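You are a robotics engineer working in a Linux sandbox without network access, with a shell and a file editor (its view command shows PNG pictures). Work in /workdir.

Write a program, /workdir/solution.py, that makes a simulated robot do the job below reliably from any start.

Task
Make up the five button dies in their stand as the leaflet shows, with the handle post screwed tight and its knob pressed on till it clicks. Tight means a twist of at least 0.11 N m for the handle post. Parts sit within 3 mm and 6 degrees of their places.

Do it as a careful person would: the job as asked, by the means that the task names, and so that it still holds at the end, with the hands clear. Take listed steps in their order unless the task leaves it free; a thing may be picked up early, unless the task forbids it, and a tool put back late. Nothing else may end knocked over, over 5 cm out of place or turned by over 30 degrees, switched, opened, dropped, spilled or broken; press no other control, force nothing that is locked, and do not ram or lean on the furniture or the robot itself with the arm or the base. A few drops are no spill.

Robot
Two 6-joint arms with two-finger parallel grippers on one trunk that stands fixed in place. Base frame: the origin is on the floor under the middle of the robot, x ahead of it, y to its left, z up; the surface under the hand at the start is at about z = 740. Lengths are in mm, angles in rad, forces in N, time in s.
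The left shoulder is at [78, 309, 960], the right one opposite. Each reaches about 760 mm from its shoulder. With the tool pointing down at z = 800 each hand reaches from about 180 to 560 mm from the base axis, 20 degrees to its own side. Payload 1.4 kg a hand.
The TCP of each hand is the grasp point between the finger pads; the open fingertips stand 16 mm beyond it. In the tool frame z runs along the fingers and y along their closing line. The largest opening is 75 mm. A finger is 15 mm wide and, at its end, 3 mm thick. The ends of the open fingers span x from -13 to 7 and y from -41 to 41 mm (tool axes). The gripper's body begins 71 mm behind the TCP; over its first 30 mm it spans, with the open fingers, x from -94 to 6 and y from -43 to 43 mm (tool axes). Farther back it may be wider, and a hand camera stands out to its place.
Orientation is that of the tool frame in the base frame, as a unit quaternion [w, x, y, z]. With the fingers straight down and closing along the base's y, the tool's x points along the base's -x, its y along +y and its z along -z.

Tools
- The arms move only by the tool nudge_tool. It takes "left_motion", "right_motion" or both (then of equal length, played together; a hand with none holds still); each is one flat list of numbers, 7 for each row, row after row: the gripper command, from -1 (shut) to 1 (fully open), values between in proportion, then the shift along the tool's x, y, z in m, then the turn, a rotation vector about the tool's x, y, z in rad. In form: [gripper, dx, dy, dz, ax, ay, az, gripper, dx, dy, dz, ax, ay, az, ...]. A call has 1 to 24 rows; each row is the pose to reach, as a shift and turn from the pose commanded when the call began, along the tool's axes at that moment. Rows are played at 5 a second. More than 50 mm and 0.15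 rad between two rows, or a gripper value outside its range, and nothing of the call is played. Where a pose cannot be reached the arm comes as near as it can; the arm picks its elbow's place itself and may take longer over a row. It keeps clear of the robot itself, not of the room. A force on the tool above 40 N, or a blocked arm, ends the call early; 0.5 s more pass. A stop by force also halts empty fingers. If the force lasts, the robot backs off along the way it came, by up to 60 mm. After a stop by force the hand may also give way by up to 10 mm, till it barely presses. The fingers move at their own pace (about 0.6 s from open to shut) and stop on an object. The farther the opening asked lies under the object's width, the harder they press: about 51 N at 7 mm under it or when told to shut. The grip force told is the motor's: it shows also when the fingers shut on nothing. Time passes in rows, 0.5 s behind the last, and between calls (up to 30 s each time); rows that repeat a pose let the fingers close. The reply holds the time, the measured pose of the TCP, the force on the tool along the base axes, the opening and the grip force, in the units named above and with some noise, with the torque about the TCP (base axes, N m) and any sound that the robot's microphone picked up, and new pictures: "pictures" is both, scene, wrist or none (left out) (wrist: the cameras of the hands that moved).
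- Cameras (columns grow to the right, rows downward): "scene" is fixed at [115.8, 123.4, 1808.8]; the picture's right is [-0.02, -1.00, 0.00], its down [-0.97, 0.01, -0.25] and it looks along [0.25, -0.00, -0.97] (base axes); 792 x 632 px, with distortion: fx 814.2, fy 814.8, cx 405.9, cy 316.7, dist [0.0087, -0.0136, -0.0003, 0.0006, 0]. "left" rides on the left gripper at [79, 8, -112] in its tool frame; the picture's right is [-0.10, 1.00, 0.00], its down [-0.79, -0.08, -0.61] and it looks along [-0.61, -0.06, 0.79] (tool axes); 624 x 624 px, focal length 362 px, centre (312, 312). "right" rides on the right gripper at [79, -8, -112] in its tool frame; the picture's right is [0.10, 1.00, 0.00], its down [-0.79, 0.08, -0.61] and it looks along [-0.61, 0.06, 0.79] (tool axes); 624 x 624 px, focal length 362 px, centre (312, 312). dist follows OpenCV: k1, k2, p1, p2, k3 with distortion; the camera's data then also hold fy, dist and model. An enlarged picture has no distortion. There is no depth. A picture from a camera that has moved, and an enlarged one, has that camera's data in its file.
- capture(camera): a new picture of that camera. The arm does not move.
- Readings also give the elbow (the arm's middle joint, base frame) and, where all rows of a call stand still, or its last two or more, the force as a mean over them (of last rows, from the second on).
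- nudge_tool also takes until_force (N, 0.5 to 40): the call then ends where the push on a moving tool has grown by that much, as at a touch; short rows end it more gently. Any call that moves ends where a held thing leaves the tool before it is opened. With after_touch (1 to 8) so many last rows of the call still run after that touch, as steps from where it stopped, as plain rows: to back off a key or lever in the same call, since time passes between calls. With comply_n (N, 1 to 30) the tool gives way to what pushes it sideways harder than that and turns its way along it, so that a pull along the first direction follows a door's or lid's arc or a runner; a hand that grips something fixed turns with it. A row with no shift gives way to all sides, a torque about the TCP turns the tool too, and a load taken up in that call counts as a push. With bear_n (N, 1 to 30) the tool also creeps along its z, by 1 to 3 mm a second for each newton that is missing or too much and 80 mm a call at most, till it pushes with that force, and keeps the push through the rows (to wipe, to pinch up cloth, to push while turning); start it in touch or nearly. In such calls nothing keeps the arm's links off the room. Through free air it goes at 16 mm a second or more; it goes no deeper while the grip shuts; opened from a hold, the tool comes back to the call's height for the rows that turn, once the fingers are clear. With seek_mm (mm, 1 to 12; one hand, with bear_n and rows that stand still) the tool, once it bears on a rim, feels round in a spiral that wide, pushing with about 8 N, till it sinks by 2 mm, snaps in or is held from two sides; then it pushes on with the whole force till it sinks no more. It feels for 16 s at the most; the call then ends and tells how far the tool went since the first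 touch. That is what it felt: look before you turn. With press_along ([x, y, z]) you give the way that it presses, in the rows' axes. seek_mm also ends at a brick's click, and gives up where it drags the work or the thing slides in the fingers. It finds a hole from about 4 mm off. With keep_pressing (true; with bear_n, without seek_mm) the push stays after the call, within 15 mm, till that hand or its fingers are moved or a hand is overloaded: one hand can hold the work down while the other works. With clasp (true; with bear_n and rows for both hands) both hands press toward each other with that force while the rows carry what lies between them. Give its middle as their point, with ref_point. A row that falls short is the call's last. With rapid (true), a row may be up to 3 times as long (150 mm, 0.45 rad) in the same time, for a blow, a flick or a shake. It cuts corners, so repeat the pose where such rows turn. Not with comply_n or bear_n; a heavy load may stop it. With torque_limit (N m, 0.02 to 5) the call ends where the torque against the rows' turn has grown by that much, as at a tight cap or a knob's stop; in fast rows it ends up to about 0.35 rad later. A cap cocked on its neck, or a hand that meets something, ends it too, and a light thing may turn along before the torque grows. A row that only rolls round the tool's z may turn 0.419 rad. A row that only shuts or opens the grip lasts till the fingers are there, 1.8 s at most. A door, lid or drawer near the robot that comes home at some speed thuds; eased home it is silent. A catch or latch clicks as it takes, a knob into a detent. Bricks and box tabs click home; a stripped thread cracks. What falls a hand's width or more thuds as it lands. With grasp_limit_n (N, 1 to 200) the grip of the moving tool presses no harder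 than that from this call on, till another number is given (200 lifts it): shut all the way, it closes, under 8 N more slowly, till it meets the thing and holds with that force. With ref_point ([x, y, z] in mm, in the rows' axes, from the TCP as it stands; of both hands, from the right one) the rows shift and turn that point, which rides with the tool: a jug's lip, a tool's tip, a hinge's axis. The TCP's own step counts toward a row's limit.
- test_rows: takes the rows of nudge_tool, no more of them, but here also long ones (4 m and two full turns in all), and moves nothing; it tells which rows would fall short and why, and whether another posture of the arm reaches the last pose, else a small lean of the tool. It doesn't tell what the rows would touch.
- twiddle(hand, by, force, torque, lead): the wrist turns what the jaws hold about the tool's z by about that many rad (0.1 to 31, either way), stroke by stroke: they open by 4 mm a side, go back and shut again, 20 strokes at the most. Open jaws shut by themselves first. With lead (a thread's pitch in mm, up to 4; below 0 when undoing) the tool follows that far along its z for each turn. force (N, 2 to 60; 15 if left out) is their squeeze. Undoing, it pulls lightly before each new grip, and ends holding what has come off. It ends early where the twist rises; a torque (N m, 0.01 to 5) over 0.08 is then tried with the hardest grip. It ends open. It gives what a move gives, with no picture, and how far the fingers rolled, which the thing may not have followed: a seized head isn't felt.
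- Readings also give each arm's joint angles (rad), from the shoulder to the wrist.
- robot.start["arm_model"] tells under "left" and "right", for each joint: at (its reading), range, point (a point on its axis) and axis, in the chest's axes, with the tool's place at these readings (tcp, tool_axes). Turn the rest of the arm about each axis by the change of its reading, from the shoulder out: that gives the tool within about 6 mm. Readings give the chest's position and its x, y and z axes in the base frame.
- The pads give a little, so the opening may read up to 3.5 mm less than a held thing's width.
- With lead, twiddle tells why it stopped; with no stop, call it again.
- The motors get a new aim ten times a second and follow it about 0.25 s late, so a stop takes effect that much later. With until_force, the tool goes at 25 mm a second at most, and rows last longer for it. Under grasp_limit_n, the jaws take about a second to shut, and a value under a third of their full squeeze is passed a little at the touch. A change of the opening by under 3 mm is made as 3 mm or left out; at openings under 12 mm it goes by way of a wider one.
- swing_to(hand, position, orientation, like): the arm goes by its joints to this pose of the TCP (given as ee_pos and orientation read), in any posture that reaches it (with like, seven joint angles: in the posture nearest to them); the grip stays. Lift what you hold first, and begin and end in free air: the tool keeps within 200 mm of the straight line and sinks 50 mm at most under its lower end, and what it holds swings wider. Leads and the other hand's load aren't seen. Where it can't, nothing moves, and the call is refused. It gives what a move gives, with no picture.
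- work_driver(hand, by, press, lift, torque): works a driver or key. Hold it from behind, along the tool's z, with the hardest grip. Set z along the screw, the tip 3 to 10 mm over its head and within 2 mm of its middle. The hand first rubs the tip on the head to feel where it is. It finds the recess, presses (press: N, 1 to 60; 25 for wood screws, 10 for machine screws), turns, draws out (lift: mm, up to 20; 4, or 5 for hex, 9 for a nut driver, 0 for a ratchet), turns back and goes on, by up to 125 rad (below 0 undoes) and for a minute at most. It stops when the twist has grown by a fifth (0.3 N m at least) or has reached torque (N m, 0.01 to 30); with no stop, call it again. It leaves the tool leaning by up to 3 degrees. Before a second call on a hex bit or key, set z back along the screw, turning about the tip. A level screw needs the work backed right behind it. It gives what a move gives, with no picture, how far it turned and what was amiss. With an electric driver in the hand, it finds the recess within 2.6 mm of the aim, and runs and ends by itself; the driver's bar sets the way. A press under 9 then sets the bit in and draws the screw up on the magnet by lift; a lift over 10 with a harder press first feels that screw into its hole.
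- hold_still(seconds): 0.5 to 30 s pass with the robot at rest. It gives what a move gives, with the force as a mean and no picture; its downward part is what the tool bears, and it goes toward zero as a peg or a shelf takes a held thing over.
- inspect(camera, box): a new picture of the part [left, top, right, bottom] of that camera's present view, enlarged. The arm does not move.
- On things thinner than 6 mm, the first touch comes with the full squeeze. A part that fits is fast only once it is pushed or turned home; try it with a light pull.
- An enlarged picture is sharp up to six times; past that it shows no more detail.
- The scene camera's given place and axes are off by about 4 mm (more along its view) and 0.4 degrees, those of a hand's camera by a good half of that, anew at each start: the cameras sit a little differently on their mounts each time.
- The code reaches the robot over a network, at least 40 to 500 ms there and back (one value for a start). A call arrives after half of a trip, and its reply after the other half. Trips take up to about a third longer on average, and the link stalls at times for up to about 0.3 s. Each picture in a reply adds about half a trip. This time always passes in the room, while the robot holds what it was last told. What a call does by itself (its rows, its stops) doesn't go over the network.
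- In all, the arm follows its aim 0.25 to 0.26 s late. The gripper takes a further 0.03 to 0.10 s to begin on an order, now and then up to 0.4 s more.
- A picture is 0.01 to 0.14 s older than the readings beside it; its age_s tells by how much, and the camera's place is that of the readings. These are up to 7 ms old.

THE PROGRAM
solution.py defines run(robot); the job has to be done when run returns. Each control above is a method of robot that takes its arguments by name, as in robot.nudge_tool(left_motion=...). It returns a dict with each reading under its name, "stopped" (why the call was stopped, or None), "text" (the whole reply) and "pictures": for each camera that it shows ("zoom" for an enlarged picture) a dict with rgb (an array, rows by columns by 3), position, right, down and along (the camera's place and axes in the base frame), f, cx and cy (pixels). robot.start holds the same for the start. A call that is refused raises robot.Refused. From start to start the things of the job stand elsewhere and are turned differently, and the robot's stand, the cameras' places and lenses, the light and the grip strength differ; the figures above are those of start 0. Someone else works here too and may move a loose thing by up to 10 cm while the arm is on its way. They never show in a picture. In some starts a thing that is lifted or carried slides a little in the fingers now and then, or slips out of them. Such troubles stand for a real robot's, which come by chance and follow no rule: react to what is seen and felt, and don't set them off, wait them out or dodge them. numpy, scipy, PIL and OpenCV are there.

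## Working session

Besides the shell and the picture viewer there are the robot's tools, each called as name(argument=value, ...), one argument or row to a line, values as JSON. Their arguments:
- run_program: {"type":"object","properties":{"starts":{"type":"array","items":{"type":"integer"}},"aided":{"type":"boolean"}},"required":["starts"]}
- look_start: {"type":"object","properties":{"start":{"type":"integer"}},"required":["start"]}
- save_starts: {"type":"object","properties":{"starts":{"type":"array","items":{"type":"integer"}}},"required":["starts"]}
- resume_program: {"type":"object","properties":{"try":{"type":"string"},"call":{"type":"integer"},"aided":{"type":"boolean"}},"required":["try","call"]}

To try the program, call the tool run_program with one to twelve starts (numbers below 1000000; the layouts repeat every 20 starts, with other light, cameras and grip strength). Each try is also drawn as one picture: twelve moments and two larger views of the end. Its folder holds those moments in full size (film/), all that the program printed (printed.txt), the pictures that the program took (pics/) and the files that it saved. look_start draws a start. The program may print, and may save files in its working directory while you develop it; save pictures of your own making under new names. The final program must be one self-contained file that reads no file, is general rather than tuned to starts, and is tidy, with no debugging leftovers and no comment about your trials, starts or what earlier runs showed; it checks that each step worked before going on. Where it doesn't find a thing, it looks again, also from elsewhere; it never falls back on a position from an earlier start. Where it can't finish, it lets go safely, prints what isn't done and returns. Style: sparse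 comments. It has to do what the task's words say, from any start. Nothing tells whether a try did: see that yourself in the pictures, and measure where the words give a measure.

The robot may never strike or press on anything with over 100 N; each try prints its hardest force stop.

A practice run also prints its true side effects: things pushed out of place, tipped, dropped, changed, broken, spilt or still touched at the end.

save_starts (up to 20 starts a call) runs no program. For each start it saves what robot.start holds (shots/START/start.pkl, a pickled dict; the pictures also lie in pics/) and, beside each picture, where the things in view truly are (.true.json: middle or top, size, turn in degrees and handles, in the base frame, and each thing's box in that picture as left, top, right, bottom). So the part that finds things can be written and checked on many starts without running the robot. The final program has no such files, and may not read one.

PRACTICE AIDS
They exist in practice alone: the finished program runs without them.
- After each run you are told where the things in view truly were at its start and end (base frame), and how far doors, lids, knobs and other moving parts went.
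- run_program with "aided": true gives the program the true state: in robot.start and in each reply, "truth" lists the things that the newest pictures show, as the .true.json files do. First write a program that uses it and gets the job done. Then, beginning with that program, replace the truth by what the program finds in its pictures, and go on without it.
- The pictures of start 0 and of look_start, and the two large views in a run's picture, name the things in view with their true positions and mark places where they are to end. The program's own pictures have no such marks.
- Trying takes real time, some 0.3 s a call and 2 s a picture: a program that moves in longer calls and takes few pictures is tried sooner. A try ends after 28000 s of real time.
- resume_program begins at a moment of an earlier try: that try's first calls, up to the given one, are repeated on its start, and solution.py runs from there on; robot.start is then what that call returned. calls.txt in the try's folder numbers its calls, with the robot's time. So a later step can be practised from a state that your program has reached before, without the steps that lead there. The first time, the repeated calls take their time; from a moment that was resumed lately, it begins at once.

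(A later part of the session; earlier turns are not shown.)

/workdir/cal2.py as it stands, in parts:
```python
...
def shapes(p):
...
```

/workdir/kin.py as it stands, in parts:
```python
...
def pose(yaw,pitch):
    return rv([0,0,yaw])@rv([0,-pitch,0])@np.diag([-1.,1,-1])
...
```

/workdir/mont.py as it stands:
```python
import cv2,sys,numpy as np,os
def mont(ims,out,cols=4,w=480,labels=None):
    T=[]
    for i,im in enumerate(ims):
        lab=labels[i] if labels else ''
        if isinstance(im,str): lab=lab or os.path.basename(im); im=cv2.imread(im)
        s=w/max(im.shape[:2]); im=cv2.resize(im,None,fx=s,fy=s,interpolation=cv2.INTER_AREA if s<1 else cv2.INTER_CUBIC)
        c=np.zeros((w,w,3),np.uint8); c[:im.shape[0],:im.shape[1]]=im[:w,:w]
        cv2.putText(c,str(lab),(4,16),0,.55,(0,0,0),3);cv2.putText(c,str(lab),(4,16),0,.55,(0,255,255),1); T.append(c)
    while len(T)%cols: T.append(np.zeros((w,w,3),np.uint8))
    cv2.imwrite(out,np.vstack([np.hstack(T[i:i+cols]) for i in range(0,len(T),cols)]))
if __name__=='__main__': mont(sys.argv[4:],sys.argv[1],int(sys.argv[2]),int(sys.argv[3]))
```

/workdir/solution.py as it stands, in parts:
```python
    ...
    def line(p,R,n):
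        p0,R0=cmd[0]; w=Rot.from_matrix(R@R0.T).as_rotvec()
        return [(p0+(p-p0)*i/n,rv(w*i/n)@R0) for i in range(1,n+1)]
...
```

```bash
cd /workdir && df -h . | tail -1 && python3 - <<'E'
import json,pickle
for i in range(20):
    T=json.load(open(f'shots/{i}/pics/000_scene.true.json'))['things']; st=pickle.load(open(f'shots/{i}/start.pkl','rb'))
    print(i,[t['foot_top_z'] for t in T if 'stand' in t['name']],st['chest position'],st['left_ee_pos'],st['right_ee_pos'])
E
cat > src/a_core.py <<'E'
"""Makes up five button dies in their stand: post, anvils, sleeves, plungers, knob.

Every thing has an outline model that is fitted to the pictures. One Kalman filter holds the
places of the things and the error of each arm's readings, so each move is aimed by sight.
"""
import cv2
import numpy as np
from scipy.linalg import block_diag
from scipy.spatial.transform import Rotation

DEG = np.pi / 180
UP = np.array([0.0, 0.0, 1.0])
TABLE = 740.0

# Ranges of log(red/green), log(blue/green) and log brightness, all relative to the table top.
COLOURS = {
    "table": ((-0.06, -0.07, -0.8), (0.06, 0.07, 0.6)),
    "pale": ((0.11, -0.02, -0.5), (0.26, 0.2, 1.5)),
    "ground": ((-0.05, -0.06, -0.6), (0.23, 0.18, 1.5)),
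    "black": ((0.1, -0.05, -3), (0.42, 0.22, -0.3)),
    "blue": ((-0.4, 0.38, -3), (0.25, 1, 1)),
    "red": ((0.72, -0.1, -3), (1.8, 0.3, 1)),
    "green": ((-0.8, -0.55, -3), (-0.05, -0.15, 1)),
    "yellow": ((0.1, -1.4, -0.4), (0.38, -0.48, 1)),
    "brass": ((0.25, -1, -1.2), (0.52, -0.28, 1)),
    "beech": ((0.27, -0.42, -0.6), (0.46, -0.2, 1)),
    "walnut": ((0.36, -0.28, -1.3), (0.75, 0.02, 0.2)),
}


class Unfinished(Exception):
    pass


def rot(v):
    return cv2.Rodrigues(np.asarray(v, float))[0]


def rotvec(R):
    return Rotation.from_matrix(R).as_rotvec()


def norm(v):
    return np.linalg.norm(v, axis=-1)


def unit(v):
    return v / (norm(v)[..., None] + 1e-12)


def wrap(a):
    return (a + np.pi) % (2 * np.pi) - np.pi


def polar(r, a, z=0.0):
    return np.stack(np.broadcast_arrays(r * np.cos(a), r * np.sin(a), z), -1).astype(float)


def ring(r, z, count=8):
    return polar(r, np.arange(count) * 2 * np.pi / count, z)


def grid(*axes):
    return np.stack(np.meshgrid(*axes, indexing="ij"), -1).reshape(-1, len(axes)).astype(float)


def span(reach, step):
    return np.arange(-int(reach / step), int(reach / step) + 1) * step


def carry(lever):
    """Takes a twist about one point to the same twist about a point `lever` away."""
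    T = np.eye(6)
    T[:3, 3:] = np.cross(np.eye(3), lever).T
    return T


def outside(*excesses):
    """Signed distance from a box, given how far each coordinate lies beyond it."""
    e = np.stack(np.broadcast_arrays(*excesses))
    return np.sqrt((np.maximum(e, 0) ** 2).sum(0)) + np.minimum(e.max(0), 0)


class Pose:
    def __init__(self, p=(0, 0, 0), R=None):
        self.p = np.array(p, float)
        self.R = np.eye(3) if R is None else np.array(R, float)

    def __matmul__(self, other):
        return Pose(self.p + self.R @ other.p, self.R @ other.R)

    def __call__(self, points):
        return np.asarray(points, float) @ self.R.T + self.p

    def inv(self):
        return Pose(-self.R.T @ self.p, self.R.T)

    def moved(self, d):
        """Shifted by d[:3] and, if given, turned by d[3:] about its own origin."""
        return Pose(self.p + d[:3], rot(d[3:]) @ self.R if len(d) == 6 else self.R)

    def raised(self, height):
        return self.moved(height * UP)

    def minus(self, other):
        return np.r_[self.p - other.p, rotvec(self.R @ other.R.T)]

    def tilt(self):
        return np.arccos(np.clip(self.R[2, 2], -1, 1))


class Picture:
    """An image with its lens; `pose` has the camera's right, down and along as axes."""

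    def __init__(self, data):
        self.rgb = np.asarray(data["rgb"], np.float32)
        self.h, self.w = self.rgb.shape[:2]
        self.f = float(data["f"])
        self.focal = np.array([self.f, data.get("fy") or self.f])
        self.centre = np.array([data["cx"], data["cy"]]) - 0.5
        self.dist = data.get("dist")
        axes = np.c_[data["right"], data["down"], data["along"]]
        self.pose = Pose(data["position"], Rotation.from_matrix(axes).as_matrix())
        self.blocked = np.zeros((self.h, self.w), np.uint8)
        logs = np.log(cv2.GaussianBlur(self.rgb, (0, 0), 0.8) + 12)
        self.tones = np.dstack([logs[..., 0] - logs[..., 1], logs[..., 2] - logs[..., 1], logs.mean(2)])
        self.cache = {}

    def balance(self, reference):
        """Refers the colours to the table top, measured anew where enough of it shows."""
        a, b, light = self.tones[::4, ::4].reshape(-1, 3).T
        green = (a < -0.07) & (a + b < -0.18) & (b > -0.32) & (light > 4.2)
        if green.mean() > 0.06:
            reference = np.median([a[green], b[green], light[green]], 1)
        self.tones -= np.float32(reference)
        return reference

    def project(self, points):
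        q = (points - self.pose.p) @ self.pose.R
        xy = q[..., :2] / np.maximum(q[..., 2:], 1.0)
        if self.dist is not None:
            k1, k2, p1, p2 = self.dist[:4]
            x, y = xy[..., 0], xy[..., 1]
            r2 = np.minimum(x * x + y * y, 1.0)
            k = 1 + r2 * (k1 + k2 * r2)
            xy = np.stack([x * k + 2 * p1 * x * y + p2 * (r2 + 2 * x * x),
                           y * k + 2 * p2 * x * y + p1 * (r2 + 2 * y * y)], -1)
        return xy * self.focal + self.centre

    def scale(self, point):
        """Pixels per millimetre at this point."""
        return self.f / max((point - self.pose.p) @ self.pose.R[:, 2], 80.0)

    def slope(self, points, normals, about):
        """Pixels moved along each image normal for a twist of the points about `about`."""
        q = (points - self.pose.p) @ self.pose.R
        along = -(normals * q[:, :2]).sum(1) / q[:, 2]
        G = (np.c_[normals, along] * (self.f / q[:, 2:])) @ self.pose.R.T
        return np.c_[G, np.cross(points - about, G)]

    def index(self, uv):
        return (np.clip(uv[..., 1] + 0.5, 0, self.h - 1).astype(int),
                np.clip(uv[..., 0] + 0.5, 0, self.w - 1).astype(int))

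    def free(self, uv, level=0):
        inside = ((uv > 3) & (uv < (self.w - 4, self.h - 4))).all(-1)
        return inside & (self.blocked[self.index(uv)] <= level)

    def colour(self, uv, name):
        if name not in self.cache:
            low, high = np.float32(COLOURS[name])
            excess = np.maximum(np.maximum(low - self.tones, self.tones - high), 0) / np.float32((0.05, 0.05, 0.2))
            self.cache[name] = np.exp(-(excess ** 2).sum(2))
        return self.cache[name][self.index(uv)]

    def gradients(self, blur):
        """Colour gradients as the relative height of a step edge; hue counts more than shade."""
        if blur not in self.cache:
            smooth = cv2.GaussianBlur(self.rgb, (0, 0), blur)
            grey = smooth.mean(2, keepdims=True)
            mixed = 0.58 * grey + 1.5 * (smooth - grey)
            scale = float(np.hypot(blur, 1.0)) * 2.5 / 8 / (cv2.GaussianBlur(grey, (0, 0), 2 * blur + 1)[..., None] + 35)
            self.cache[blur] = [cv2.Sobel(mixed, cv2.CV_32F, dx, 1 - dx) * scale for dx in (1, 0)]
        return self.cache[blur]

    def edges(self, uv, normals, reach):
        """For each point: offset along its normal to the likeliest edge within reach, and its quality."""
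        blur = 0.8 if reach <= 4.5 else 1.4
        t = span(reach + 1.2 * blur, 0.6 * blur)
        probes = np.float32(uv[:, None] + t[None, :, None] * normals[:, None])
        gx, gy = (cv2.remap(g, probes, None, cv2.INTER_LINEAR, borderMode=cv2.BORDER_REPLICATE)
                  for g in self.gradients(blur))
        nx, ny = normals[:, :1, None], normals[:, 1:, None]
        across = norm(gx * nx + gy * ny)
        aligned = np.maximum(across - 1.5 * norm(gy * nx - gx * ny), 0)[:, 1:-1]
        a, b, c = across[:, :-2], across[:, 1:-1], across[:, 2:]
        quality = aligned ** 2 / (aligned ** 2 + 0.07 ** 2) * ((b > a) & (b >= c))
        offset = t[1:-1] + 0.6 * blur * np.clip(0.5 * (a - c) / np.minimum(a - 2 * b + c, -1e-9), -1, 1)
        best = np.argmax(quality * b ** 0.3 * np.exp(-(offset / reach) ** 2), 1)
        rows = np.arange(len(uv))
        return offset[rows, best], quality[rows, best]

    def match(self, uv, normals):
        """The share of an outline that lies on edges."""
        offset, quality = self.edges(uv, normals, 1.5)
        return np.mean(quality * np.exp(-(offset / 1.7) ** 2))

    def evidence(self, uv, normals, spread):
        """How well an edge of this direction shows within about `spread` pixels."""
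        if ("evidence", spread) not in self.cache:
            gx, gy = self.gradients(0.8 if spread < 5 else 1.4)
            xx, yy, xy = (gx * gx).sum(2), (gy * gy).sum(2), (gx * gy).sum(2)
            angle, power = np.arctan2(2 * xy, xx - yy), np.hypot(xx - yy, 2 * xy)
            disc = cv2.getStructuringElement(cv2.MORPH_ELLIPSE, (spread, spread))
            maps = [power / (power + 0.1 ** 2) * np.maximum(np.cos(angle - k * np.pi / 4), 0) ** 3 for k in range(8)]
            self.cache["evidence", spread] = np.stack(
                [cv2.GaussianBlur(cv2.dilate(np.float32(m), disc), (0, 0), 0.3 + 0.35 * spread) for m in maps])
        k = np.rint(np.arctan2(normals[..., 1], normals[..., 0]) * 8 / np.pi).astype(int) % 8
        return self.cache["evidence", spread][(k,) + self.index(uv)]
E
cat > src/b_shapes.py <<'E'


class Solid:
    """A turned solid. Rows of the profile: radius, height, and whether that circle shows as a line."""

    def __init__(self, profile, bore=0.0, at=(0, 0, 0)):
        self.profile = np.array(profile, float)
        self.at = np.array(at, float)
        r, z = self.profile[:, 0], self.profile[:, 1]
        self.radius, self.height = r.max(), z.max()
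        self.faces = unit(np.c_[np.diff(z), -np.diff(r)])
        self.tubes = np.array([(bore, min(r[i], r[i + 1]), z[i], z[i + 1])
                               for i in range(len(r) - 1) if z[i + 1] > z[i] + 0.3])

    def lines(self, eye, spacing):
        """Points and tangents of the outline and creases as seen from `eye`."""
        eye = eye - self.at
        rho, phi = np.hypot(eye[0], eye[1]) + 1e-6, np.arctan2(eye[1], eye[0])
        r, z, marked = self.profile.T
        count = np.where(r > 0, np.clip(2 * np.pi * r / spacing, 16, 120), 0).astype(int)
        i = np.repeat(np.arange(len(r)), count)
        a = (np.arange(len(i)) - np.repeat(np.cumsum(count) - count, count)) * 2 * np.pi / count[i]
        toward = np.c_[rho * np.cos(a - phi) - r[i], eye[2] - z[i]]
        below = (self.faces[np.maximum(i - 1, 0)] * toward).sum(1) > 0
        above = (self.faces[np.minimum(i, len(r) - 2)] * toward).sum(1) > 0
        keep = (below != above) | (below & (marked[i] > 0))
        points, tangents = [polar(r[i], a, z[i])[keep]], [polar(1.0, a + np.pi / 2)[keep]]
        for k, (nr, nz) in enumerate(self.faces):
            c = (r[k] - nz * (eye[2] - z[k]) / nr) / rho if nr > 0.05 else 2.0
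            if abs(c) < 1:
                n = int(np.hypot(r[k + 1] - r[k], z[k + 1] - z[k]) * rho / norm(eye) / spacing + 0.5)
                for side in (1, -1) if n else ():
                    ends = polar(r[k:k + 2], phi + side * np.arccos(c), z[k:k + 2])
                    points.append(ends[0] + np.outer((np.arange(n) + 0.5) / n, ends[1] - ends[0]))
                    tangents.append(np.tile(unit(ends[1] - ends[0]), (n, 1)))
        return np.concatenate(points) + self.at, np.concatenate(tangents)

    def hides(self, points, eye, grow):
        p = points - self.at
        d = eye - points
        d[:, 2] = np.where(np.abs(d[:, 2]) < 1e-6, 1e-6, d[:, 2])
        inner, outer, z0, z1 = self.tubes.T
        ta = np.clip((z0 - grow - p[:, 2:]) / d[:, 2:], 0, 1)
        tb = np.clip((z1 + grow - p[:, 2:]) / d[:, 2:], 0, 1)
        t0, t1 = np.minimum(ta, tb), np.maximum(ta, tb)
        A, B, C = ((u[:, :2] * v[:, :2]).sum(1)[:, None] for u, v in ((d, d), (d, p), (p, p)))
        nearest = np.clip(-B / (A + 1e-9), t0, t1)
        near, first, last = (A * t * t + 2 * B * t + C for t in (nearest, t0, t1))
        past_bore = (np.maximum(first, last) > (inner - grow) ** 2) | (inner == 0)
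        return ((t1 > t0) & (near < (outer + grow) ** 2) & past_bore).any(1)

    def distance(self, points):
        p = points - self.at
        return outside(np.hypot(p[:, 0], p[:, 1]) - self.radius, -p[:, 2], p[:, 2] - self.height)


class Wire:
    """Straight edges along a path."""

    def __init__(self, path):
        self.path = np.array(path, float)

    def lines(self, eye, spacing):
        a, b = self.path[:-1], self.path[1:]
        count = np.clip(norm(b - a) / spacing, 1, 30).astype(int)
        i = np.repeat(np.arange(len(a)), count)
        t = np.concatenate([(np.arange(n) + 0.5) / n for n in count])
        return a[i] + t[:, None] * (b - a)[i], unit(b - a)[i]

    def hides(self, points, eye, grow):
        return np.zeros(len(points), bool)


class Tray(Wire):
    HALF, RIM, FLOOR = np.array([150.0, 125.0]), 11.0, 4.0

    def __init__(self):
        a, b = self.HALF
        corners = [(a, 8 - b), (a, b - 8), (a - 8, b), (8 - a, b), (-a, b - 8), (-a, 8 - b), (8 - a, -b), (a - 8, -b)]
        super().__init__([(x, y, self.RIM) for x, y in corners + corners[:1]])

    def lines(self, eye, spacing):
        points, tangents = super().lines(eye, spacing)
        points[(np.cross(tangents, UP) * (eye - points)).sum(1) > 0, 2] = 0
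        return points, tangents

    def beyond(self, points):
        return outside(*(np.abs(points[:, :2]) - self.HALF).T)

    def distance(self, points):
        return outside(np.abs(self.beyond(points) + 2.5) - 2.5, points[:, 2] - self.RIM)


class Leaflet(Wire):
    """A board that leans back from its lower edge."""
    HALF, LENGTH, LEAN = 210.0, 302.0, 30 * DEG
    SLOPE = np.array([np.sin(LEAN), 0, np.cos(LEAN)])
    FACE = np.array([-np.cos(LEAN), 0, np.sin(LEAN)])

    def __init__(self):
        corners = [(0, 1), (0, -1), (1, -1), (1, 1), (0, 1)]
        super().__init__([self.point(up * self.LENGTH, side * self.HALF) for up, side in corners])

    def point(self, up, side):
        return up * self.SLOPE + (0, side, 2)

    def hides(self, points, eye, grow):
        behind, before = -(points @ self.FACE), max(eye @ self.FACE, 1.0)
        hit = points + (eye - points) * (np.maximum(behind, 0) / (np.maximum(behind, 0) + before))[:, None]
        return (behind > 4) & (np.abs(hit[:, 1]) < self.HALF + grow) & (hit @ self.SLOPE < self.LENGTH + grow)

    def distance(self, points):
        return outside(points @ self.FACE, np.abs(points[:, 1]) - self.HALF, points @ self.SLOPE - self.LENGTH)


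DIES = {"black": 19.0, "blue": 16.5, "red": 14.0, "green": 11.5, "yellow": 9.5}
SOCKETS = {colour: polar(64.1, -72 * DEG * i) for i, colour in enumerate(DIES)}

DISC = Solid([(0, 0, 0), (97, 0, 0), (97, 21.8, 0), (94.8, 24, 0), (0, 24, 0)])
STUD = Solid([(3.8, 24, 0), (3.8, 37, 1), (3, 38, 0), (0, 38, 0)])
POST = Solid([(0, 0, 0), (12.8, 0, 1), (12.8, 15, 0), (13, 15.01, 1), (13, 62, 0), (9.5, 76, 0), (11.1, 88, 1),
              (5, 88, 1), (5, 99, 0), (4, 100, 1), (0, 100, 0)])
KNOB = Solid([(0, 0, 0), (11, 0, 0), (15.5, 2.2, 0), (18.8, 5.5, 0), (20.4, 10.5, 0), (20.7, 15.6, 0), (19.5, 20.5, 0),
              (17, 24.8, 0), (13.5, 28.2, 0), (7, 31, 0), (0, 32, 0)])

# A finger's silhouette in the tool frame, with y counted outward from half the opening.
FINGER = np.array([(7.7, 23.5, -52.5), (6.8, 7.4, -11.6), (6.6, 2.6, 16), (5.3, 0.5, 16.8), (-4.8, 0.5, 16.9),
                   (-15.4, 0.2, 4.3), (-31.1, 1.2, -13.2), (-41.4, 1.7, -25.9)])
FINGER_ROOT = np.array([(9, 3, -62), (9, 25, -62), (-70, 2, -62), (-70, 25, -62)])


def socket(colour):
    r = DIES[colour]
    return Solid([(r + 8.5, 24.1, 1), (r + 5, 24.1, 1), (r + 5, 37.5, 0), (r + 4.5, 38, 1), (r - 1.6, 38, 1),
                  (r - 2.7, 36.9, 1), (r - 2.7, 24.1, 0)], bore=r - 2.7, at=SOCKETS[colour])


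def anvil(r):
    return Solid([(0, 0, 0), (r - 3, 0, 1), (r - 3, 12, 0), (r, 12, 1), (r, 27, 1), (r - 1, 28, 1), (0, 28, 0)])


def sleeve(r):
    return Solid([(r + 0.3, 0, 0), (r + 4.2, 0, 1), (r + 4.2, 29.5, 1), (r + 3.7, 30, 0), (r + 1.35, 30, 1),
                  (r + 0.3, 28.85, 1), (r + 0.3, 0, 0)], bore=r + 0.3)


def plunger(r):
    return Solid([(0, 0, 0), (r, 0, 1), (r, 20, 0), (r + 3, 20, 1), (r + 3, 33, 0), (r, 37, 1), (0, 37, 0)])
E
```

```text
/dev/vda        252G  1.9G   80G   3% /
0 [[740.0, 778.0]] [0.2, -0.0, 959.9] [279.9, 441.3, 965.5] [333.8, -211.2, 966.7]
1 [[740.0, 778.0]] [-0.1, 0.0, 960.0] [309.2, 370.3, 962.2] [260.6, -296.3, 1010.2]
2 [[740.0, 778.0]] [0.0, 0.0, 960.1] [264.0, 459.8, 963.1] [293.4, -153.9, 1017.8]
3 [[740.0, 778.0]] [0.1, -0.0, 959.9] [268.4, 456.2, 964.6] [289.3, -166.4, 1017.0]
4 [[740.0, 778.0]] [-0.1, 0.1, 960.0] [291.1, 414.0, 964.8] [282.1, -178.0, 999.9]
5 [[740.0, 778.0]] [-0.0, 0.1, 960.0] [264.5, 457.9, 1015.8] [294.7, -158.0, 1017.9]
6 [[740.0, 778.0]] [0.3, -0.0, 959.9] [281.5, 438.8, 965.3] [293.7, -160.4, 1018.9]
7 [[740.0, 778.0]] [-0.1, -0.1, 960.0] [293.4, 419.8, 964.6] [305.8, -250.4, 1018.0]
8 [[740.0, 778.0]] [0.0, -0.0, 960.1] [269.7, 457.6, 965.2] [310.7, -122.7, 966.5]
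9 [[740.0, 778.0]] [-0.0, -0.0, 960.0] [269.4, 454.8, 965.6] [305.7, -135.4, 966.7]
10 [[740.0, 778.0]] [-0.0, 0.0, 960.0] [279.4, 443.0, 965.4] [347.5, -188.7, 966.5]
11 [[740.0, 778.0]] [0.0, -0.2, 960.0] [264.2, 459.4, 965.2] [347.0, -189.6, 966.7]
12 [[740.0, 778.0]] [-0.1, 0.0, 960.0] [294.5, 409.0, 964.7] [297.5, -259.5, 966.7]
13 [[740.0, 778.0]] [-0.1, -0.1, 960.0] [291.7, 411.7, 965.5] [326.7, -269.7, 966.7]
14 [[740.0, 778.0]] [0.0, -0.1, 960.3] [286.9, 430.7, 968.3] [334.1, -209.7, 991.0]
15 [[740.0, 778.0]] [-0.0, 0.2, 959.9] [262.6, 462.4, 966.7] [299.8, -146.7, 1026.3]
16 [[740.0, 778.0]] [0.3, 0.0, 960.1] [299.7, 398.8, 963.7] [315.6, -302.2, 1026.4]
17 [[740.0, 778.0]] [0.1, -0.1, 960.0] [309.5, 371.7, 964.3] [337.5, -316.6, 966.7]
18 [[740.0, 778.0]] [-0.1, 0.1, 960.0] [254.3, 472.4, 966.7] [312.9, -116.7, 966.7]
19 [[740.0, 778.0]] [0.0, -0.1, 960.0] [316.0, 106.9, 967.2] [314.5, -239.5, 966.7]
```

```bash
cd /workdir && cat > src/c_things.py <<'E'


def sigmas(across, up, tilt, turn):
    return np.array([across, across, up, tilt * DEG, tilt * DEG, turn * DEG])


class Belief:
    """Mean and covariance of all the corrections to poses."""

    def __init__(self):
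        self.x, self.P = np.zeros(0), np.zeros((0, 0))

    def grow(self, count):
        self.x = np.r_[self.x, np.zeros(count)]
        self.P = block_diag(self.P, np.zeros((count, count)))
        return np.arange(len(self.x) - count, len(self.x))

    def fade(self, block, keep, spread):
        """Keeps a share of what is known about these entries and adds new doubt."""
        self.x[block] *= keep
        self.P[block] *= keep
        self.P[:, block] *= keep
        self.P[block, block] += np.square(spread)


class Body:
    """A frame whose pose in its parent is uncertain by a twist that the belief holds."""

    def __init__(self, belief):
        self.belief, self.block = belief, belief.grow(6)
        self.parent, self.base = None, Pose()

    def local(self):
        return self.base.moved(self.belief.x[self.block])

    def pose(self):
        return self.parent.pose() @ self.local() if self.parent else self.local()

    def motion(self, point):
        """How the belief's entries move this body, as a twist about the point."""
        M = self.parent.motion(point) if self.parent else np.zeros((6, len(self.belief.x)))
        R = self.parent.pose().R if self.parent else np.eye(3)
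        M[:, self.block] += carry(point - self.pose().p) @ block_diag(R, R)
        return M

    def put(self, pose, spread, parent=None):
        self.parent, self.base = parent, pose
        self.belief.fade(self.block, 0, spread)

    def loosen(self, spread):
        self.belief.fade(self.block, 1, spread)

    def attach(self, parent):
        """Hands the body to another parent; its pose and the doubt about it stay."""
        pose, frame = self.pose(), parent.pose() if parent else Pose()
        M = self.motion(pose.p) - (parent.motion(pose.p) if parent else 0)
        T = np.eye(len(self.belief.x))
        T[self.block] = block_diag(frame.R.T, frame.R.T) @ M
        self.belief.P = T @ self.belief.P @ T.T
        self.belief.x[self.block] = 0
        self.parent, self.base = parent, frame.inv() @ pose


class Thing(Body):
    """Something in the room. Swatches are points of known colour; slack is the model's own error."""
    behind_fingers = True

    def __init__(self, belief, name, shapes, radius, swatches=(), turns=(0,), slack=0.05):
        super().__init__(belief)
        self.name, self.shapes, self.radius = name, shapes, radius
        self.swatches, self.turns, self.slack = swatches, np.array(turns), slack
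        self.middle = np.zeros(3)
        self.placed = self.known = False

    def put(self, pose, spread, parent=None):
        super().put(pose, spread, parent)
        self.placed = self.known = True

    def distance(self, points):
        local = self.pose().inv()(points)
        return np.min([shape.distance(local) for shape in self.shapes], 0)


class Part(Thing):
    """Goes to `seat` in the stand, the last `depth` mm guided; the fingertips hold it `hold` above its foot."""

    def __init__(self, belief, kind, colour, shape, swatch, seat, depth, hold):
        around = ("ground", ring(shape.radius + 9, 0, 12), 0.35)
        super().__init__(belief, f"{colour} {kind}".strip(), [shape], max(shape.radius, shape.height / 2),
                         [swatch + (0.55,), around])
        self.kind, self.colour, self.shape = kind, colour, shape
        self.seat, self.depth, self.hold = seat, depth, hold
        self.width = 2 * shape.radius
        self.middle = shape.height / 2 * UP


def make_parts(belief):
    """The parts in the leaflet's order."""
    shaft = np.concatenate([ring(6, z, 4) for z in (40, 60, 85)])
    parts = [Part(belief, "post", "", POST, ("beech", shaft), 24 * UP, 14, 36)]
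    parts += [Part(belief, "anvil", c, anvil(r), ("pale", ring(0.6 * r, 28)), SOCKETS[c] + 26 * UP, 12, 16)
              for c, r in DIES.items()]
    parts += [Part(belief, "sleeve", c, sleeve(r), ("brass", ring(r + 2.4, 30)), SOCKETS[c] + 38 * UP, 16, 11)
              for c, r in DIES.items()]
    parts += [Part(belief, "plunger", c, plunger(r), (c, ring(0.8 * r, 35)), SOCKETS[c] + 54 * UP, 14, 19)
              for c, r in DIES.items()]
    return parts + [Part(belief, "knob", "", KNOB, ("walnut", ring(12, 24)), 112 * UP, 12, 7)]


def make_stand(belief):
    bands = [(c, SOCKETS[c] + ring(r + 6.8, 24, 10), 0.0) for c, r in DIES.items()]
    swatches = [("walnut", np.r_[ring(88, 24, 16), ring(25, 24, 4)], 0.3)] + bands
    return Thing(belief, "stand", [DISC, STUD] + [socket(c) for c in DIES], 97, swatches, np.arange(0, 360, 6) * DEG)


def make_tray(belief):
    tray = Tray()
    edge = tray.lines(1000 * UP, 45)[0]
    swatches = [("pale", ring(112, 4, 16), 0.35), ("pale", edge * (0.92, 0.9, 0.4), 0.35),
                ("table", edge * (1.1, 1.12, 0), 0.2)]
    return Thing(belief, "tray", [tray], 195, swatches, span(45, 3) * DEG, slack=1.0)


def make_leaflet(belief):
    board = Leaflet()
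    sides = np.linspace(-200, 200, 9)
    face = np.array([board.point(up, side) for up in (60, 140, 220) for side in sides[2:-2]])
    margin = np.array([board.point(10, side) for side in sides] +
                      [board.point(up, side) for up in (60, 120, 180, 240) for side in (-202, 202)])
    swatches = [("pale", face, 0.2), ("pale", margin, 0.4), ("table", grid([-14], sides, [0]), 0.3)]
    leaflet = Thing(belief, "leaflet", [board], 260, swatches, span(45, 2) * DEG, slack=2.0)
    leaflet.middle = board.point(board.LENGTH / 2, 0)
    return leaflet


class View:
    """The part of a thing's outline that a picture would show."""

    def __init__(self, picture, thing, pose, others=(), spacing=5.0):
        self.thing, self.pose, eye = thing, pose, picture.pose.p
        self.middle = pose(thing.middle)
        self.scale = picture.scale(self.middle)
        own_eye = pose.inv()(eye)
        lines = [shape.lines(own_eye, spacing / self.scale) for shape in thing.shapes]
        points, tangents = (np.concatenate(column) for column in zip(*lines))
        shown = ~np.any([shape.hides(points, own_eye, -0.35) for shape in thing.shapes], 0)
        points, tangents = pose(points[shown]), tangents[shown] @ pose.R.T
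        uv = picture.project(points)
        shown = picture.free(uv, 0 if thing.behind_fingers else 1)
        sight = self.middle - eye
        for other, other_pose in others:
            aside = other_pose(other.middle) - eye
            aside -= sight * np.clip(aside @ sight / (sight @ sight), 0, 1)
            if other is not thing and shown.any() and norm(aside) < 1.4 * (thing.radius + other.radius):
                back = other_pose.inv()
                for shape in other.shapes:
                    shown &= ~shape.hides(back(points), back(eye), -0.35 if other.behind_fingers else 0.8)
        self.share = shown.sum() / max(len(shown), 1)
        self.points, self.uv = points[shown], uv[shown]
        along = unit(picture.project(self.points + 0.1 * tangents[shown]) - self.uv)
        self.normals = np.c_[along[:, 1], -along[:, 0]]
        self.slope = picture.slope(self.points, self.normals, pose.p)
        self.usable = len(self.uv) >= 10
E
cat > src/d_world.py <<'E'


class World:
    """All things, where they are believed to be, and how pictures correct that."""
    AREA = (110, 720), (-620, 820)
    SEEN, FOUND = 0.3, 0.42

    def __init__(self):
        self.belief = Belief()
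        self.stand, self.leaflet = make_stand(self.belief), make_leaflet(self.belief)
        self.trays = [make_tray(self.belief) for _ in range(2)]
        self.parts = make_parts(self.belief)
        self.furniture = [self.stand, self.leaflet] + self.trays
        self.things = self.furniture + self.parts

    def floor(self, points):
        height = np.full(len(points), TABLE)
        for tray in self.trays:
            if tray.placed:
                height[tray.shapes[0].beyond(tray.pose().inv()(points)) < 0] += Tray.FLOOR
        return height

    def poses(self):
        return [(t, t.pose()) for t in self.things if t.known and (t.parent is not self.stand or self.stand.known)]

    def views(self, picture, camera, things):
        picture.pose, poses = camera.pose(), self.poses()
        views = []
        for thing in things:
            pose = thing.pose()
            uv = picture.project(pose(thing.middle))
            margin = 1.5 * thing.radius * picture.scale(pose(thing.middle))
            if thing.radius > 60 or (-margin < uv[0] < picture.w + margin and -margin < uv[1] < picture.h + margin):
                view = View(picture, thing, pose, poses)
                if view.usable:
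                    view.motion = thing.motion(pose.p) - camera.motion(pose.p)
                    views.append(view)
        return views

    def solve(self, picture, prior, views, offsets, weights, tolerance=None):
        """One Kalman step from the prior; each view may be off as a whole by its own small error."""
        belief, errors = self.belief, []
        for view in views:
            sight = view.middle - picture.pose.p
            depth = sight * 0.3 / (view.thing.radius * view.scale)
            shift = 0.25 / view.scale + view.thing.slack
            errors.append(block_diag(shift ** 2 * np.eye(3) + np.outer(depth, depth),
                                     (shift / view.thing.radius) ** 2 * np.eye(3)))
        M = np.concatenate([view.motion for view in views])
        PM = belief.P @ M.T
        S, expected = M @ PM + block_diag(*errors), M @ (prior - belief.x)
        twists = np.zeros((len(views), 6))
        for _ in range(4 if tolerance else 1):
            blocks, pulls = [], []
            for view, offset, weight, twist in zip(views, offsets, weights, twists):
                if tolerance:
                    weight = weight / (1 + ((offset - view.slope @ twist) / tolerance) ** 2)
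                blocks.append(view.slope.T @ (view.slope * weight[:, None]))
                pulls.append(view.slope.T @ (weight * offset))
            H = block_diag(*blocks)
            gain = np.linalg.inv(np.eye(len(S)) + H @ S)
            step = gain @ (np.concatenate(pulls) - H @ expected)
            twists = (expected + S @ step).reshape(-1, 6)
        belief.x = prior + PM @ step
        P = belief.P - PM @ gain @ H @ PM.T
        return (P + P.T) / 2

    @staticmethod
    def doubt(view, P):
        """Pixels by which the outline may be off."""
        return np.sqrt(((view.slope @ (view.motion @ P @ view.motion.T)) * view.slope).sum(1).max())

    @staticmethod
    def slide(picture, views, reach, spread, turn=0.0, zoom=0.0):
        """Slides, turns and scales outlines as one; returns the offsets of the best fit and its score."""
        uv, normals = (np.concatenate([getattr(v, name) for v in views]) @ (1, 1j) for name in ("uv", "normals"))
        centre, few = uv.mean(), slice(None, None, len(uv) // 200 + 1)
        step = spread / (1.5 * np.abs(uv - centre).mean())
        shifts = grid(*[span(reach, max(1.0, spread / 2 - 0.5))] * 2)
        best = (-1.0, uv)
        for a, s in grid(span(turn, step), span(zoom, step)):
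            factor = np.exp(s + 1j * a)
            moved = centre + (uv - centre) * factor
            points, directions = (np.c_[z.real, z.imag][few] for z in (moved, normals * factor))
            scores = picture.evidence(points + shifts[:, None], directions[None], spread).mean(1)
            scores *= 1 - 0.12 * (norm(shifts) / reach) ** 2
            if scores.max() > best[0]:
                best = scores.max(), moved + shifts[scores.argmax()] @ (1, 1j)
        offsets = ((best[1] - uv) * normals.conj()).real
        return np.split(offsets, np.cumsum([len(v.uv) for v in views])[:-1]), best[0]

    def align(self, picture, camera, things, together=True):
        """Fits camera and things to the picture; returns the views, each with its match."""
        prior, P = self.belief.x.copy(), self.belief.P
        views = self.views(picture, camera, things)
        for _ in range(2 if together else 0):
            fixed = [v for v in views if v.thing.behind_fingers]
            doubt = np.median([self.doubt(v, P) for v in fixed]) if fixed else 0
            if doubt > 2:
                spread, along = 7 if doubt > 12 else 5 if doubt > 5 else 3, picture.pose.R[:, 2]
                C = np.mean([v.motion @ P @ v.motion.T for v in fixed], 0)
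                zoom = np.sqrt(along @ C[:3, :3] @ along) * np.mean([v.scale for v in fixed]) / picture.f
                turn = np.sqrt(along @ camera.motion(picture.pose.p)[3:] @ P @ camera.motion(picture.pose.p)[3:].T @ along)
                offsets, _ = self.slide(picture, fixed, min(3.5 * doubt + 4, 90), spread, 2.2 * turn, 2 * zoom)
                P = self.solve(picture, prior, fixed, offsets, [np.full(len(o), 0.1 / spread ** 2) for o in offsets])
                views = self.views(picture, camera, things)
        if views:
            slid = [self.slide(picture, [v], min(3 * self.doubt(v, P) + 4, 30), 3) for v in views]
            weights = [np.full(len(o), 0.03 * np.clip((score - 0.2) / 0.2, 0, 1)) for (o,), score in slid]
            self.solve(picture, prior, views, [o for (o,), _ in slid], weights, 4.0)
            views = self.views(picture, camera, things)
        for reach in (4, 3, 2, 2):
            if views:
                found = [picture.edges(v.uv, v.normals, reach * (1.6 if reach > 2 and v.thing.radius > 60 else 1))
                         for v in views]
                weights = [2 * quality * np.clip((quality.mean() - 0.25) / 0.15, 0, 1) for _, quality in found]
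                P = self.solve(picture, prior, views, [offset for offset, _ in found], weights, reach / 2.5)
                views = self.views(picture, camera, things)
        self.belief.P = P if views else self.belief.P
        for view in views:
            view.match = picture.match(view.uv, view.normals)
        return views

    def settle(self, picture, thing, pose, others):
        """Slides and turns a thing on the table until its outline fits; returns the last view."""
        others = others + [(t, pose @ t.local()) for t in self.parts if t.parent is thing]
        for reach in (6, 4, 3, 2, 2):
            view = View(picture, thing, pose, others, 4.0)
            if not view.usable:
                break
            offset, quality = picture.edges(view.uv, view.normals, reach * (1.6 if thing.radius > 60 else 1))
            A, weight = view.slope[:, [0, 1, 5]], quality / (1 + (2 * offset / reach) ** 2)
            x, y, turn = np.linalg.solve(A.T @ (A * weight[:, None]) + np.diag([0.3, 0.3, 100]), A.T @ (weight * offset))
            pose = pose.moved([x, y, 0, 0, 0, turn])
        view.match = picture.match(view.uv, view.normals) if view.usable else 0.0
        return view

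    def candidates(self, picture, thing, others):
        """Views of the likeliest places for a thing that stands on the table or in a tray."""
        big = thing.radius > 60
        step = thing.radius / 25 if big else 2.5
        places = grid(np.arange(*self.AREA[0], step), np.arange(*self.AREA[1], step), [TABLE])
        places = places[big | picture.free(picture.project(places + thing.middle))]
        if not big:
            places[:, 2] = self.floor(places)
            for other, pose in others:
                if other not in self.trays and len(places):
                    places = places[other.distance(places + 12 * UP) > thing.shape.radius - 5]
                    places = places[~self.leaflet.shapes[0].hides(pose.inv()(places), pose.inv()(picture.pose.p), 20)
                                    ] if other is self.leaflet else places
        turns, tints = np.zeros(len(places)), np.zeros(len(places))

        def pixels(points):
            c, s = np.cos(turns)[:, None], np.sin(turns)[:, None]
            x, y, z = points.T
            return picture.project(places[:, None] + np.stack([c * x - s * y, s * x + c * y, z + 0 * c], -1))

        for k, (colour, points, least) in enumerate(thing.swatches):
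            uv = pixels(points)
            shown = picture.free(uv)
            tint = (picture.colour(uv, colour) * shown).sum(1) / np.maximum(shown.sum(1), 0.6 * len(points))
            keep = tint >= least
            places, turns, tints = places[keep], turns[keep], (tints + tint / len(thing.swatches))[keep]
            if k == 0:
                places, tints = np.repeat(places, len(thing.turns), 0), np.repeat(tints, len(thing.turns))
                turns = np.tile(thing.turns, keep.sum())
        best = np.argsort(-tints)[:4000 if big else None]
        places, turns, tints = places[best], turns[best], tints[best]
        scores = np.zeros(len(places))
        tiles = np.unique(np.c_[places[:, :2] // (300 if big else 50), turns], axis=0, return_inverse=True)[1].ravel()
        for tile in np.unique(tiles):
            members = np.flatnonzero(tiles == tile)
            centre = places[members].mean(0)
            view = View(picture, thing, Pose(centre, rot(turns[members[0]] * UP)), spacing=14.0 if big else 6.0)
            if view.usable:
                uv = picture.project(view.points + (places[members] - centre)[:, None])
                spread = int(np.clip(1.5 * step * view.scale, 3, 9)) | 1
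                scores[members] = (picture.evidence(uv, view.normals[None], spread) * picture.free(uv)).mean(1)
        scores *= tints
        views = []
        while len(views) < 6 and len(scores) and scores.max() > 0.1:
            i = scores.argmax()
            view = self.settle(picture, thing, Pose(places[i], rot(turns[i] * UP)), others)
            view.score = view.match * min(1, 0.4 + view.share) * min(1, 0.5 + tints[i])
            views.append(view)
            scores[norm(places - places[i]) < 0.6 * thing.radius] = 0
        return views

    def search(self, picture, wanted):
        """Finds wanted things in a picture whose pose is known; returns those that it found."""
        found = []
        for thing in (t for t in self.furniture if t in wanted):
            others = [(t, pose) for t, pose in self.poses() if t is not thing]
            views = [v for v in self.candidates(picture, thing, others) if v.score > self.FOUND and not any(
                t in self.furniture and norm(v.middle - pose(t.middle)) < 170 for t, pose in others)]
            if views:
                thing.put(max(views, key=lambda v: v.score).pose, sigmas(15, 0.1, 0.05, 5))
                found.append(thing)
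        others = self.poses()
        views = [v for part in self.parts if part in wanted for v in self.candidates(picture, part, others)]
        self.last = views  # dbg
        for view in sorted(views, key=lambda v: -v.score):
            part = view.thing
            taken = any(t.distance(view.middle[None])[0] < part.shape.radius - 5 for t in found if t in self.parts)
            if view.score > self.FOUND and part not in found and not taken:
                rivals = [self.settle(picture, t, view.pose, others).match for t in self.parts
                          if t.kind == part.kind != "plunger" and t is not part]
                if view.match > max(rivals, default=0):
                    part.put(view.pose, sigmas(15, 0.15, 0.2, 0))
                    found.append(part)
        return found
E
cat > build.py <<'E'
import glob,re,sys
def source(debug=True,upto='y'):
    s=''.join(open(f).read() for f in sorted(glob.glob('/workdir/src/[a-%s]_*.py'%upto)))
    if not debug: s=''.join(l for l in s.splitlines(True) if not l.rstrip().endswith('# dbg'))
    return s
if __name__=='__main__':
    final='final' in sys.argv
    s=source(not final)
    if not final: s+='\nCONFIG=%r\n'%dict(a.split('=') for a in sys.argv[1:])+open('/workdir/src/z_debug.py').read()
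    open('/workdir/solution.py','w').write(s); compile(s,'solution.py','exec'); print(len(s.splitlines()),'lines')
E
cat > t1.py <<'E'
import build,pickle,time,sys
exec(build.source(upto='d'))
from mont import mont
np.set_printoptions(suppress=True,linewidth=200,precision=1)
O=pickle.load(open('m3.pkl','rb')); ims=[]
def draw(pic,views):
    im=pic.rgb[:,:,::-1].astype(np.uint8).copy()
    for v in views:
        for u in v.uv: cv2.circle(im,tuple(np.rint(u*16).astype(int)),20,(255,0,255),-1,cv2.LINE_AA,4)
    return im
for i in range(20):
    st=pickle.load(open(f'shots/{i}/start.pkl','rb')); w=World(); pic=Picture(st['pictures']['scene']); pic.balance((-.15,-.16,5.05))
    cam=Body(w.belief); cam.put(pic.pose,sigmas(3,6,.3,.3)); t=time.time()
    sc=[sorted([round(v.score,2) for v in w.candidates(pic,t_,[])])[::-1][:3] for t_ in w.furniture[:3]]
    t=time.time(); f=w.search(pic,w.furniture); t1=time.time(); V=w.align(pic,cam,f,False)
    d=w.stand.pose().minus(Pose(*O[i]['stand']))
    print(i,np.array(sum(sc,[]))*100,[len(s) for s in sc],[(v.thing.name,round(float(v.match),2)) for v in V],d[:2],round(d[5]/DEG,1),round(t1-t,1),round(time.time()-t1,1)); ims.append(draw(pic,V))
mont(ims,'v/a.png',5,400)
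E
OPENBLAS_NUM_THREADS=1 python3 t1.py
```

```text
0 [80. 78. 43. 36. 82. 73. 39.] [1, 3, 3] [('stand', 0.79), ('leaflet', 0.88), ('tray', 0.83), ('tray', 0.73)] [-7.9  2.1] 0.1 5.1 0.2
1 [77. 80. 23. 23. 62. 62. 38.] [1, 3, 3] [('stand', 0.77), ('leaflet', 0.79), ('tray', 0.63), ('tray', 0.61)] [3.4 2. ] -0.4 6.5 0.1
2 [42. 80. 38. 25. 74. 65. 30.] [1, 3, 3] [('stand', 0.51), ('leaflet', 0.66), ('tray', 0.8), ('tray', 0.69)] [-3.   1.8] -0.7 5.8 0.1
3 [80. 20. 78. 56. 38. 49. 43. 41.] [2, 3, 3] [('stand', 0.8), ('leaflet', 0.81), ('tray', 0.73), ('tray', 0.61)] [ 2.4 -5.6] -0.7 6.0 0.1
4 [82. 75. 39. 32. 73. 54. 38.] [1, 3, 3] [('stand', 0.81), ('leaflet', 0.75), ('tray', 0.75), ('tray', 0.63)] [-8.4  8.8] 0.3 5.3 0.1
5 [74. 16. 15. 53. 29. 28. 88. 59. 36.] [3, 3, 3] [('stand', 0.75), ('leaflet', 0.5), ('tray', 0.85), ('tray', 0.59)] [-6.3 -0.8] 0.2 5.5 0.1
6 [84. 69. 48. 47. 73. 65. 33.] [1, 3, 3] [('stand', 0.84), ('leaflet', 0.84), ('tray', 0.74), ('tray', 0.71)] [ 2.1 -1.5] 0.1 4.1 0.1
7 [81. 53. 36. 30. 80. 76. 38.] [1, 3, 3] [('stand', 0.82), ('leaflet', 0.76), ('tray', 0.83), ('tray', 0.81)] [0.3 6.8] -0.1 4.8 0.1
8 [29. 22. 21. 68. 29. 24. 90. 69. 31.] [3, 3, 3] [('leaflet', 0.7), ('tray', 0.9), ('tray', 0.69)] [-348. -165.] -147.0 5.8 0.0
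9 [83. 87. 49. 46. 48. 43. 34.] [1, 3, 3] [('stand', 0.82), ('leaflet', 0.9), ('tray', 0.98), ('tray', 0.9)] [-2.4 -3.5] -0.3 5.8 0.1
10 [78. 69. 36. 36. 77. 51. 46.] [1, 3, 3] [('stand', 0.78), ('leaflet', 0.88), ('tray', 0.85), ('tray', 0.81)] [ 5.9 -3. ] 0.0 4.7 0.2
11 [78. 70. 46. 31. 71. 64. 53.] [1, 3, 3] [('stand', 0.78), ('leaflet', 0.84), ('tray', 0.96), ('tray', 0.82)] [-3.4  4.6] 0.2 5.0 0.1
12 [79. 69. 40. 33. 83. 50. 35.] [1, 3, 3] [('stand', 0.79), ('leaflet', 0.79), ('tray', 0.84), ('tray', 0.7)] [-0.3  2.7] -0.2 5.3 0.2
13 [83. 11. 73. 49. 47. 80. 69. 40.] [2, 3, 3] [('stand', 0.82), ('leaflet', 0.88), ('tray', 0.82), ('tray', 0.77)] [1.5 3.5] -0.2 6.0 0.1
14 [80. 12.  9. 66. 55. 46. 80. 74.  4.] [3, 3, 3] [('stand', 0.83), ('leaflet', 0.7), ('tray', 0.88), ('tray', 0.84)] [-5.4 -5.7] -0.3 6.6 0.2
15 [29. 64. 59. 35. 70. 51. 37.] [1, 3, 3] [('leaflet', 0.87), ('tray', 0.73), ('tray', 0.63)] [-283. -197.] 130.0 5.2 0.0
16 [80. 91. 35. 33. 90. 71. 18.] [1, 3, 3] [('stand', 0.82), ('leaflet', 0.7), ('tray', 0.86), ('tray', 0.84)] [-4.5 12.6] -0.2 4.5 0.2
17 [81. 89. 32. 27. 71. 46. 40.] [1, 3, 3] [('stand', 0.82), ('leaflet', 0.77), ('tray', 0.72), ('tray', 0.97)] [ 2.3 -5.4] -0.3 5.9 0.1
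18 [78. 96. 48. 46. 73. 68. 47.] [1, 3, 3] [('stand', 0.79), ('leaflet', 0.83), ('tray', 0.84), ('tray', 0.97)] [-8.6  2.5] 0.7 5.4 0.1
19 [29. 83. 33. 20. 84. 62. 42.] [1, 3, 3] [('leaflet', 0.81), ('tray', 0.85), ('tray', 0.9)] [-293. -144.] -65.0 5.1 0.0
```

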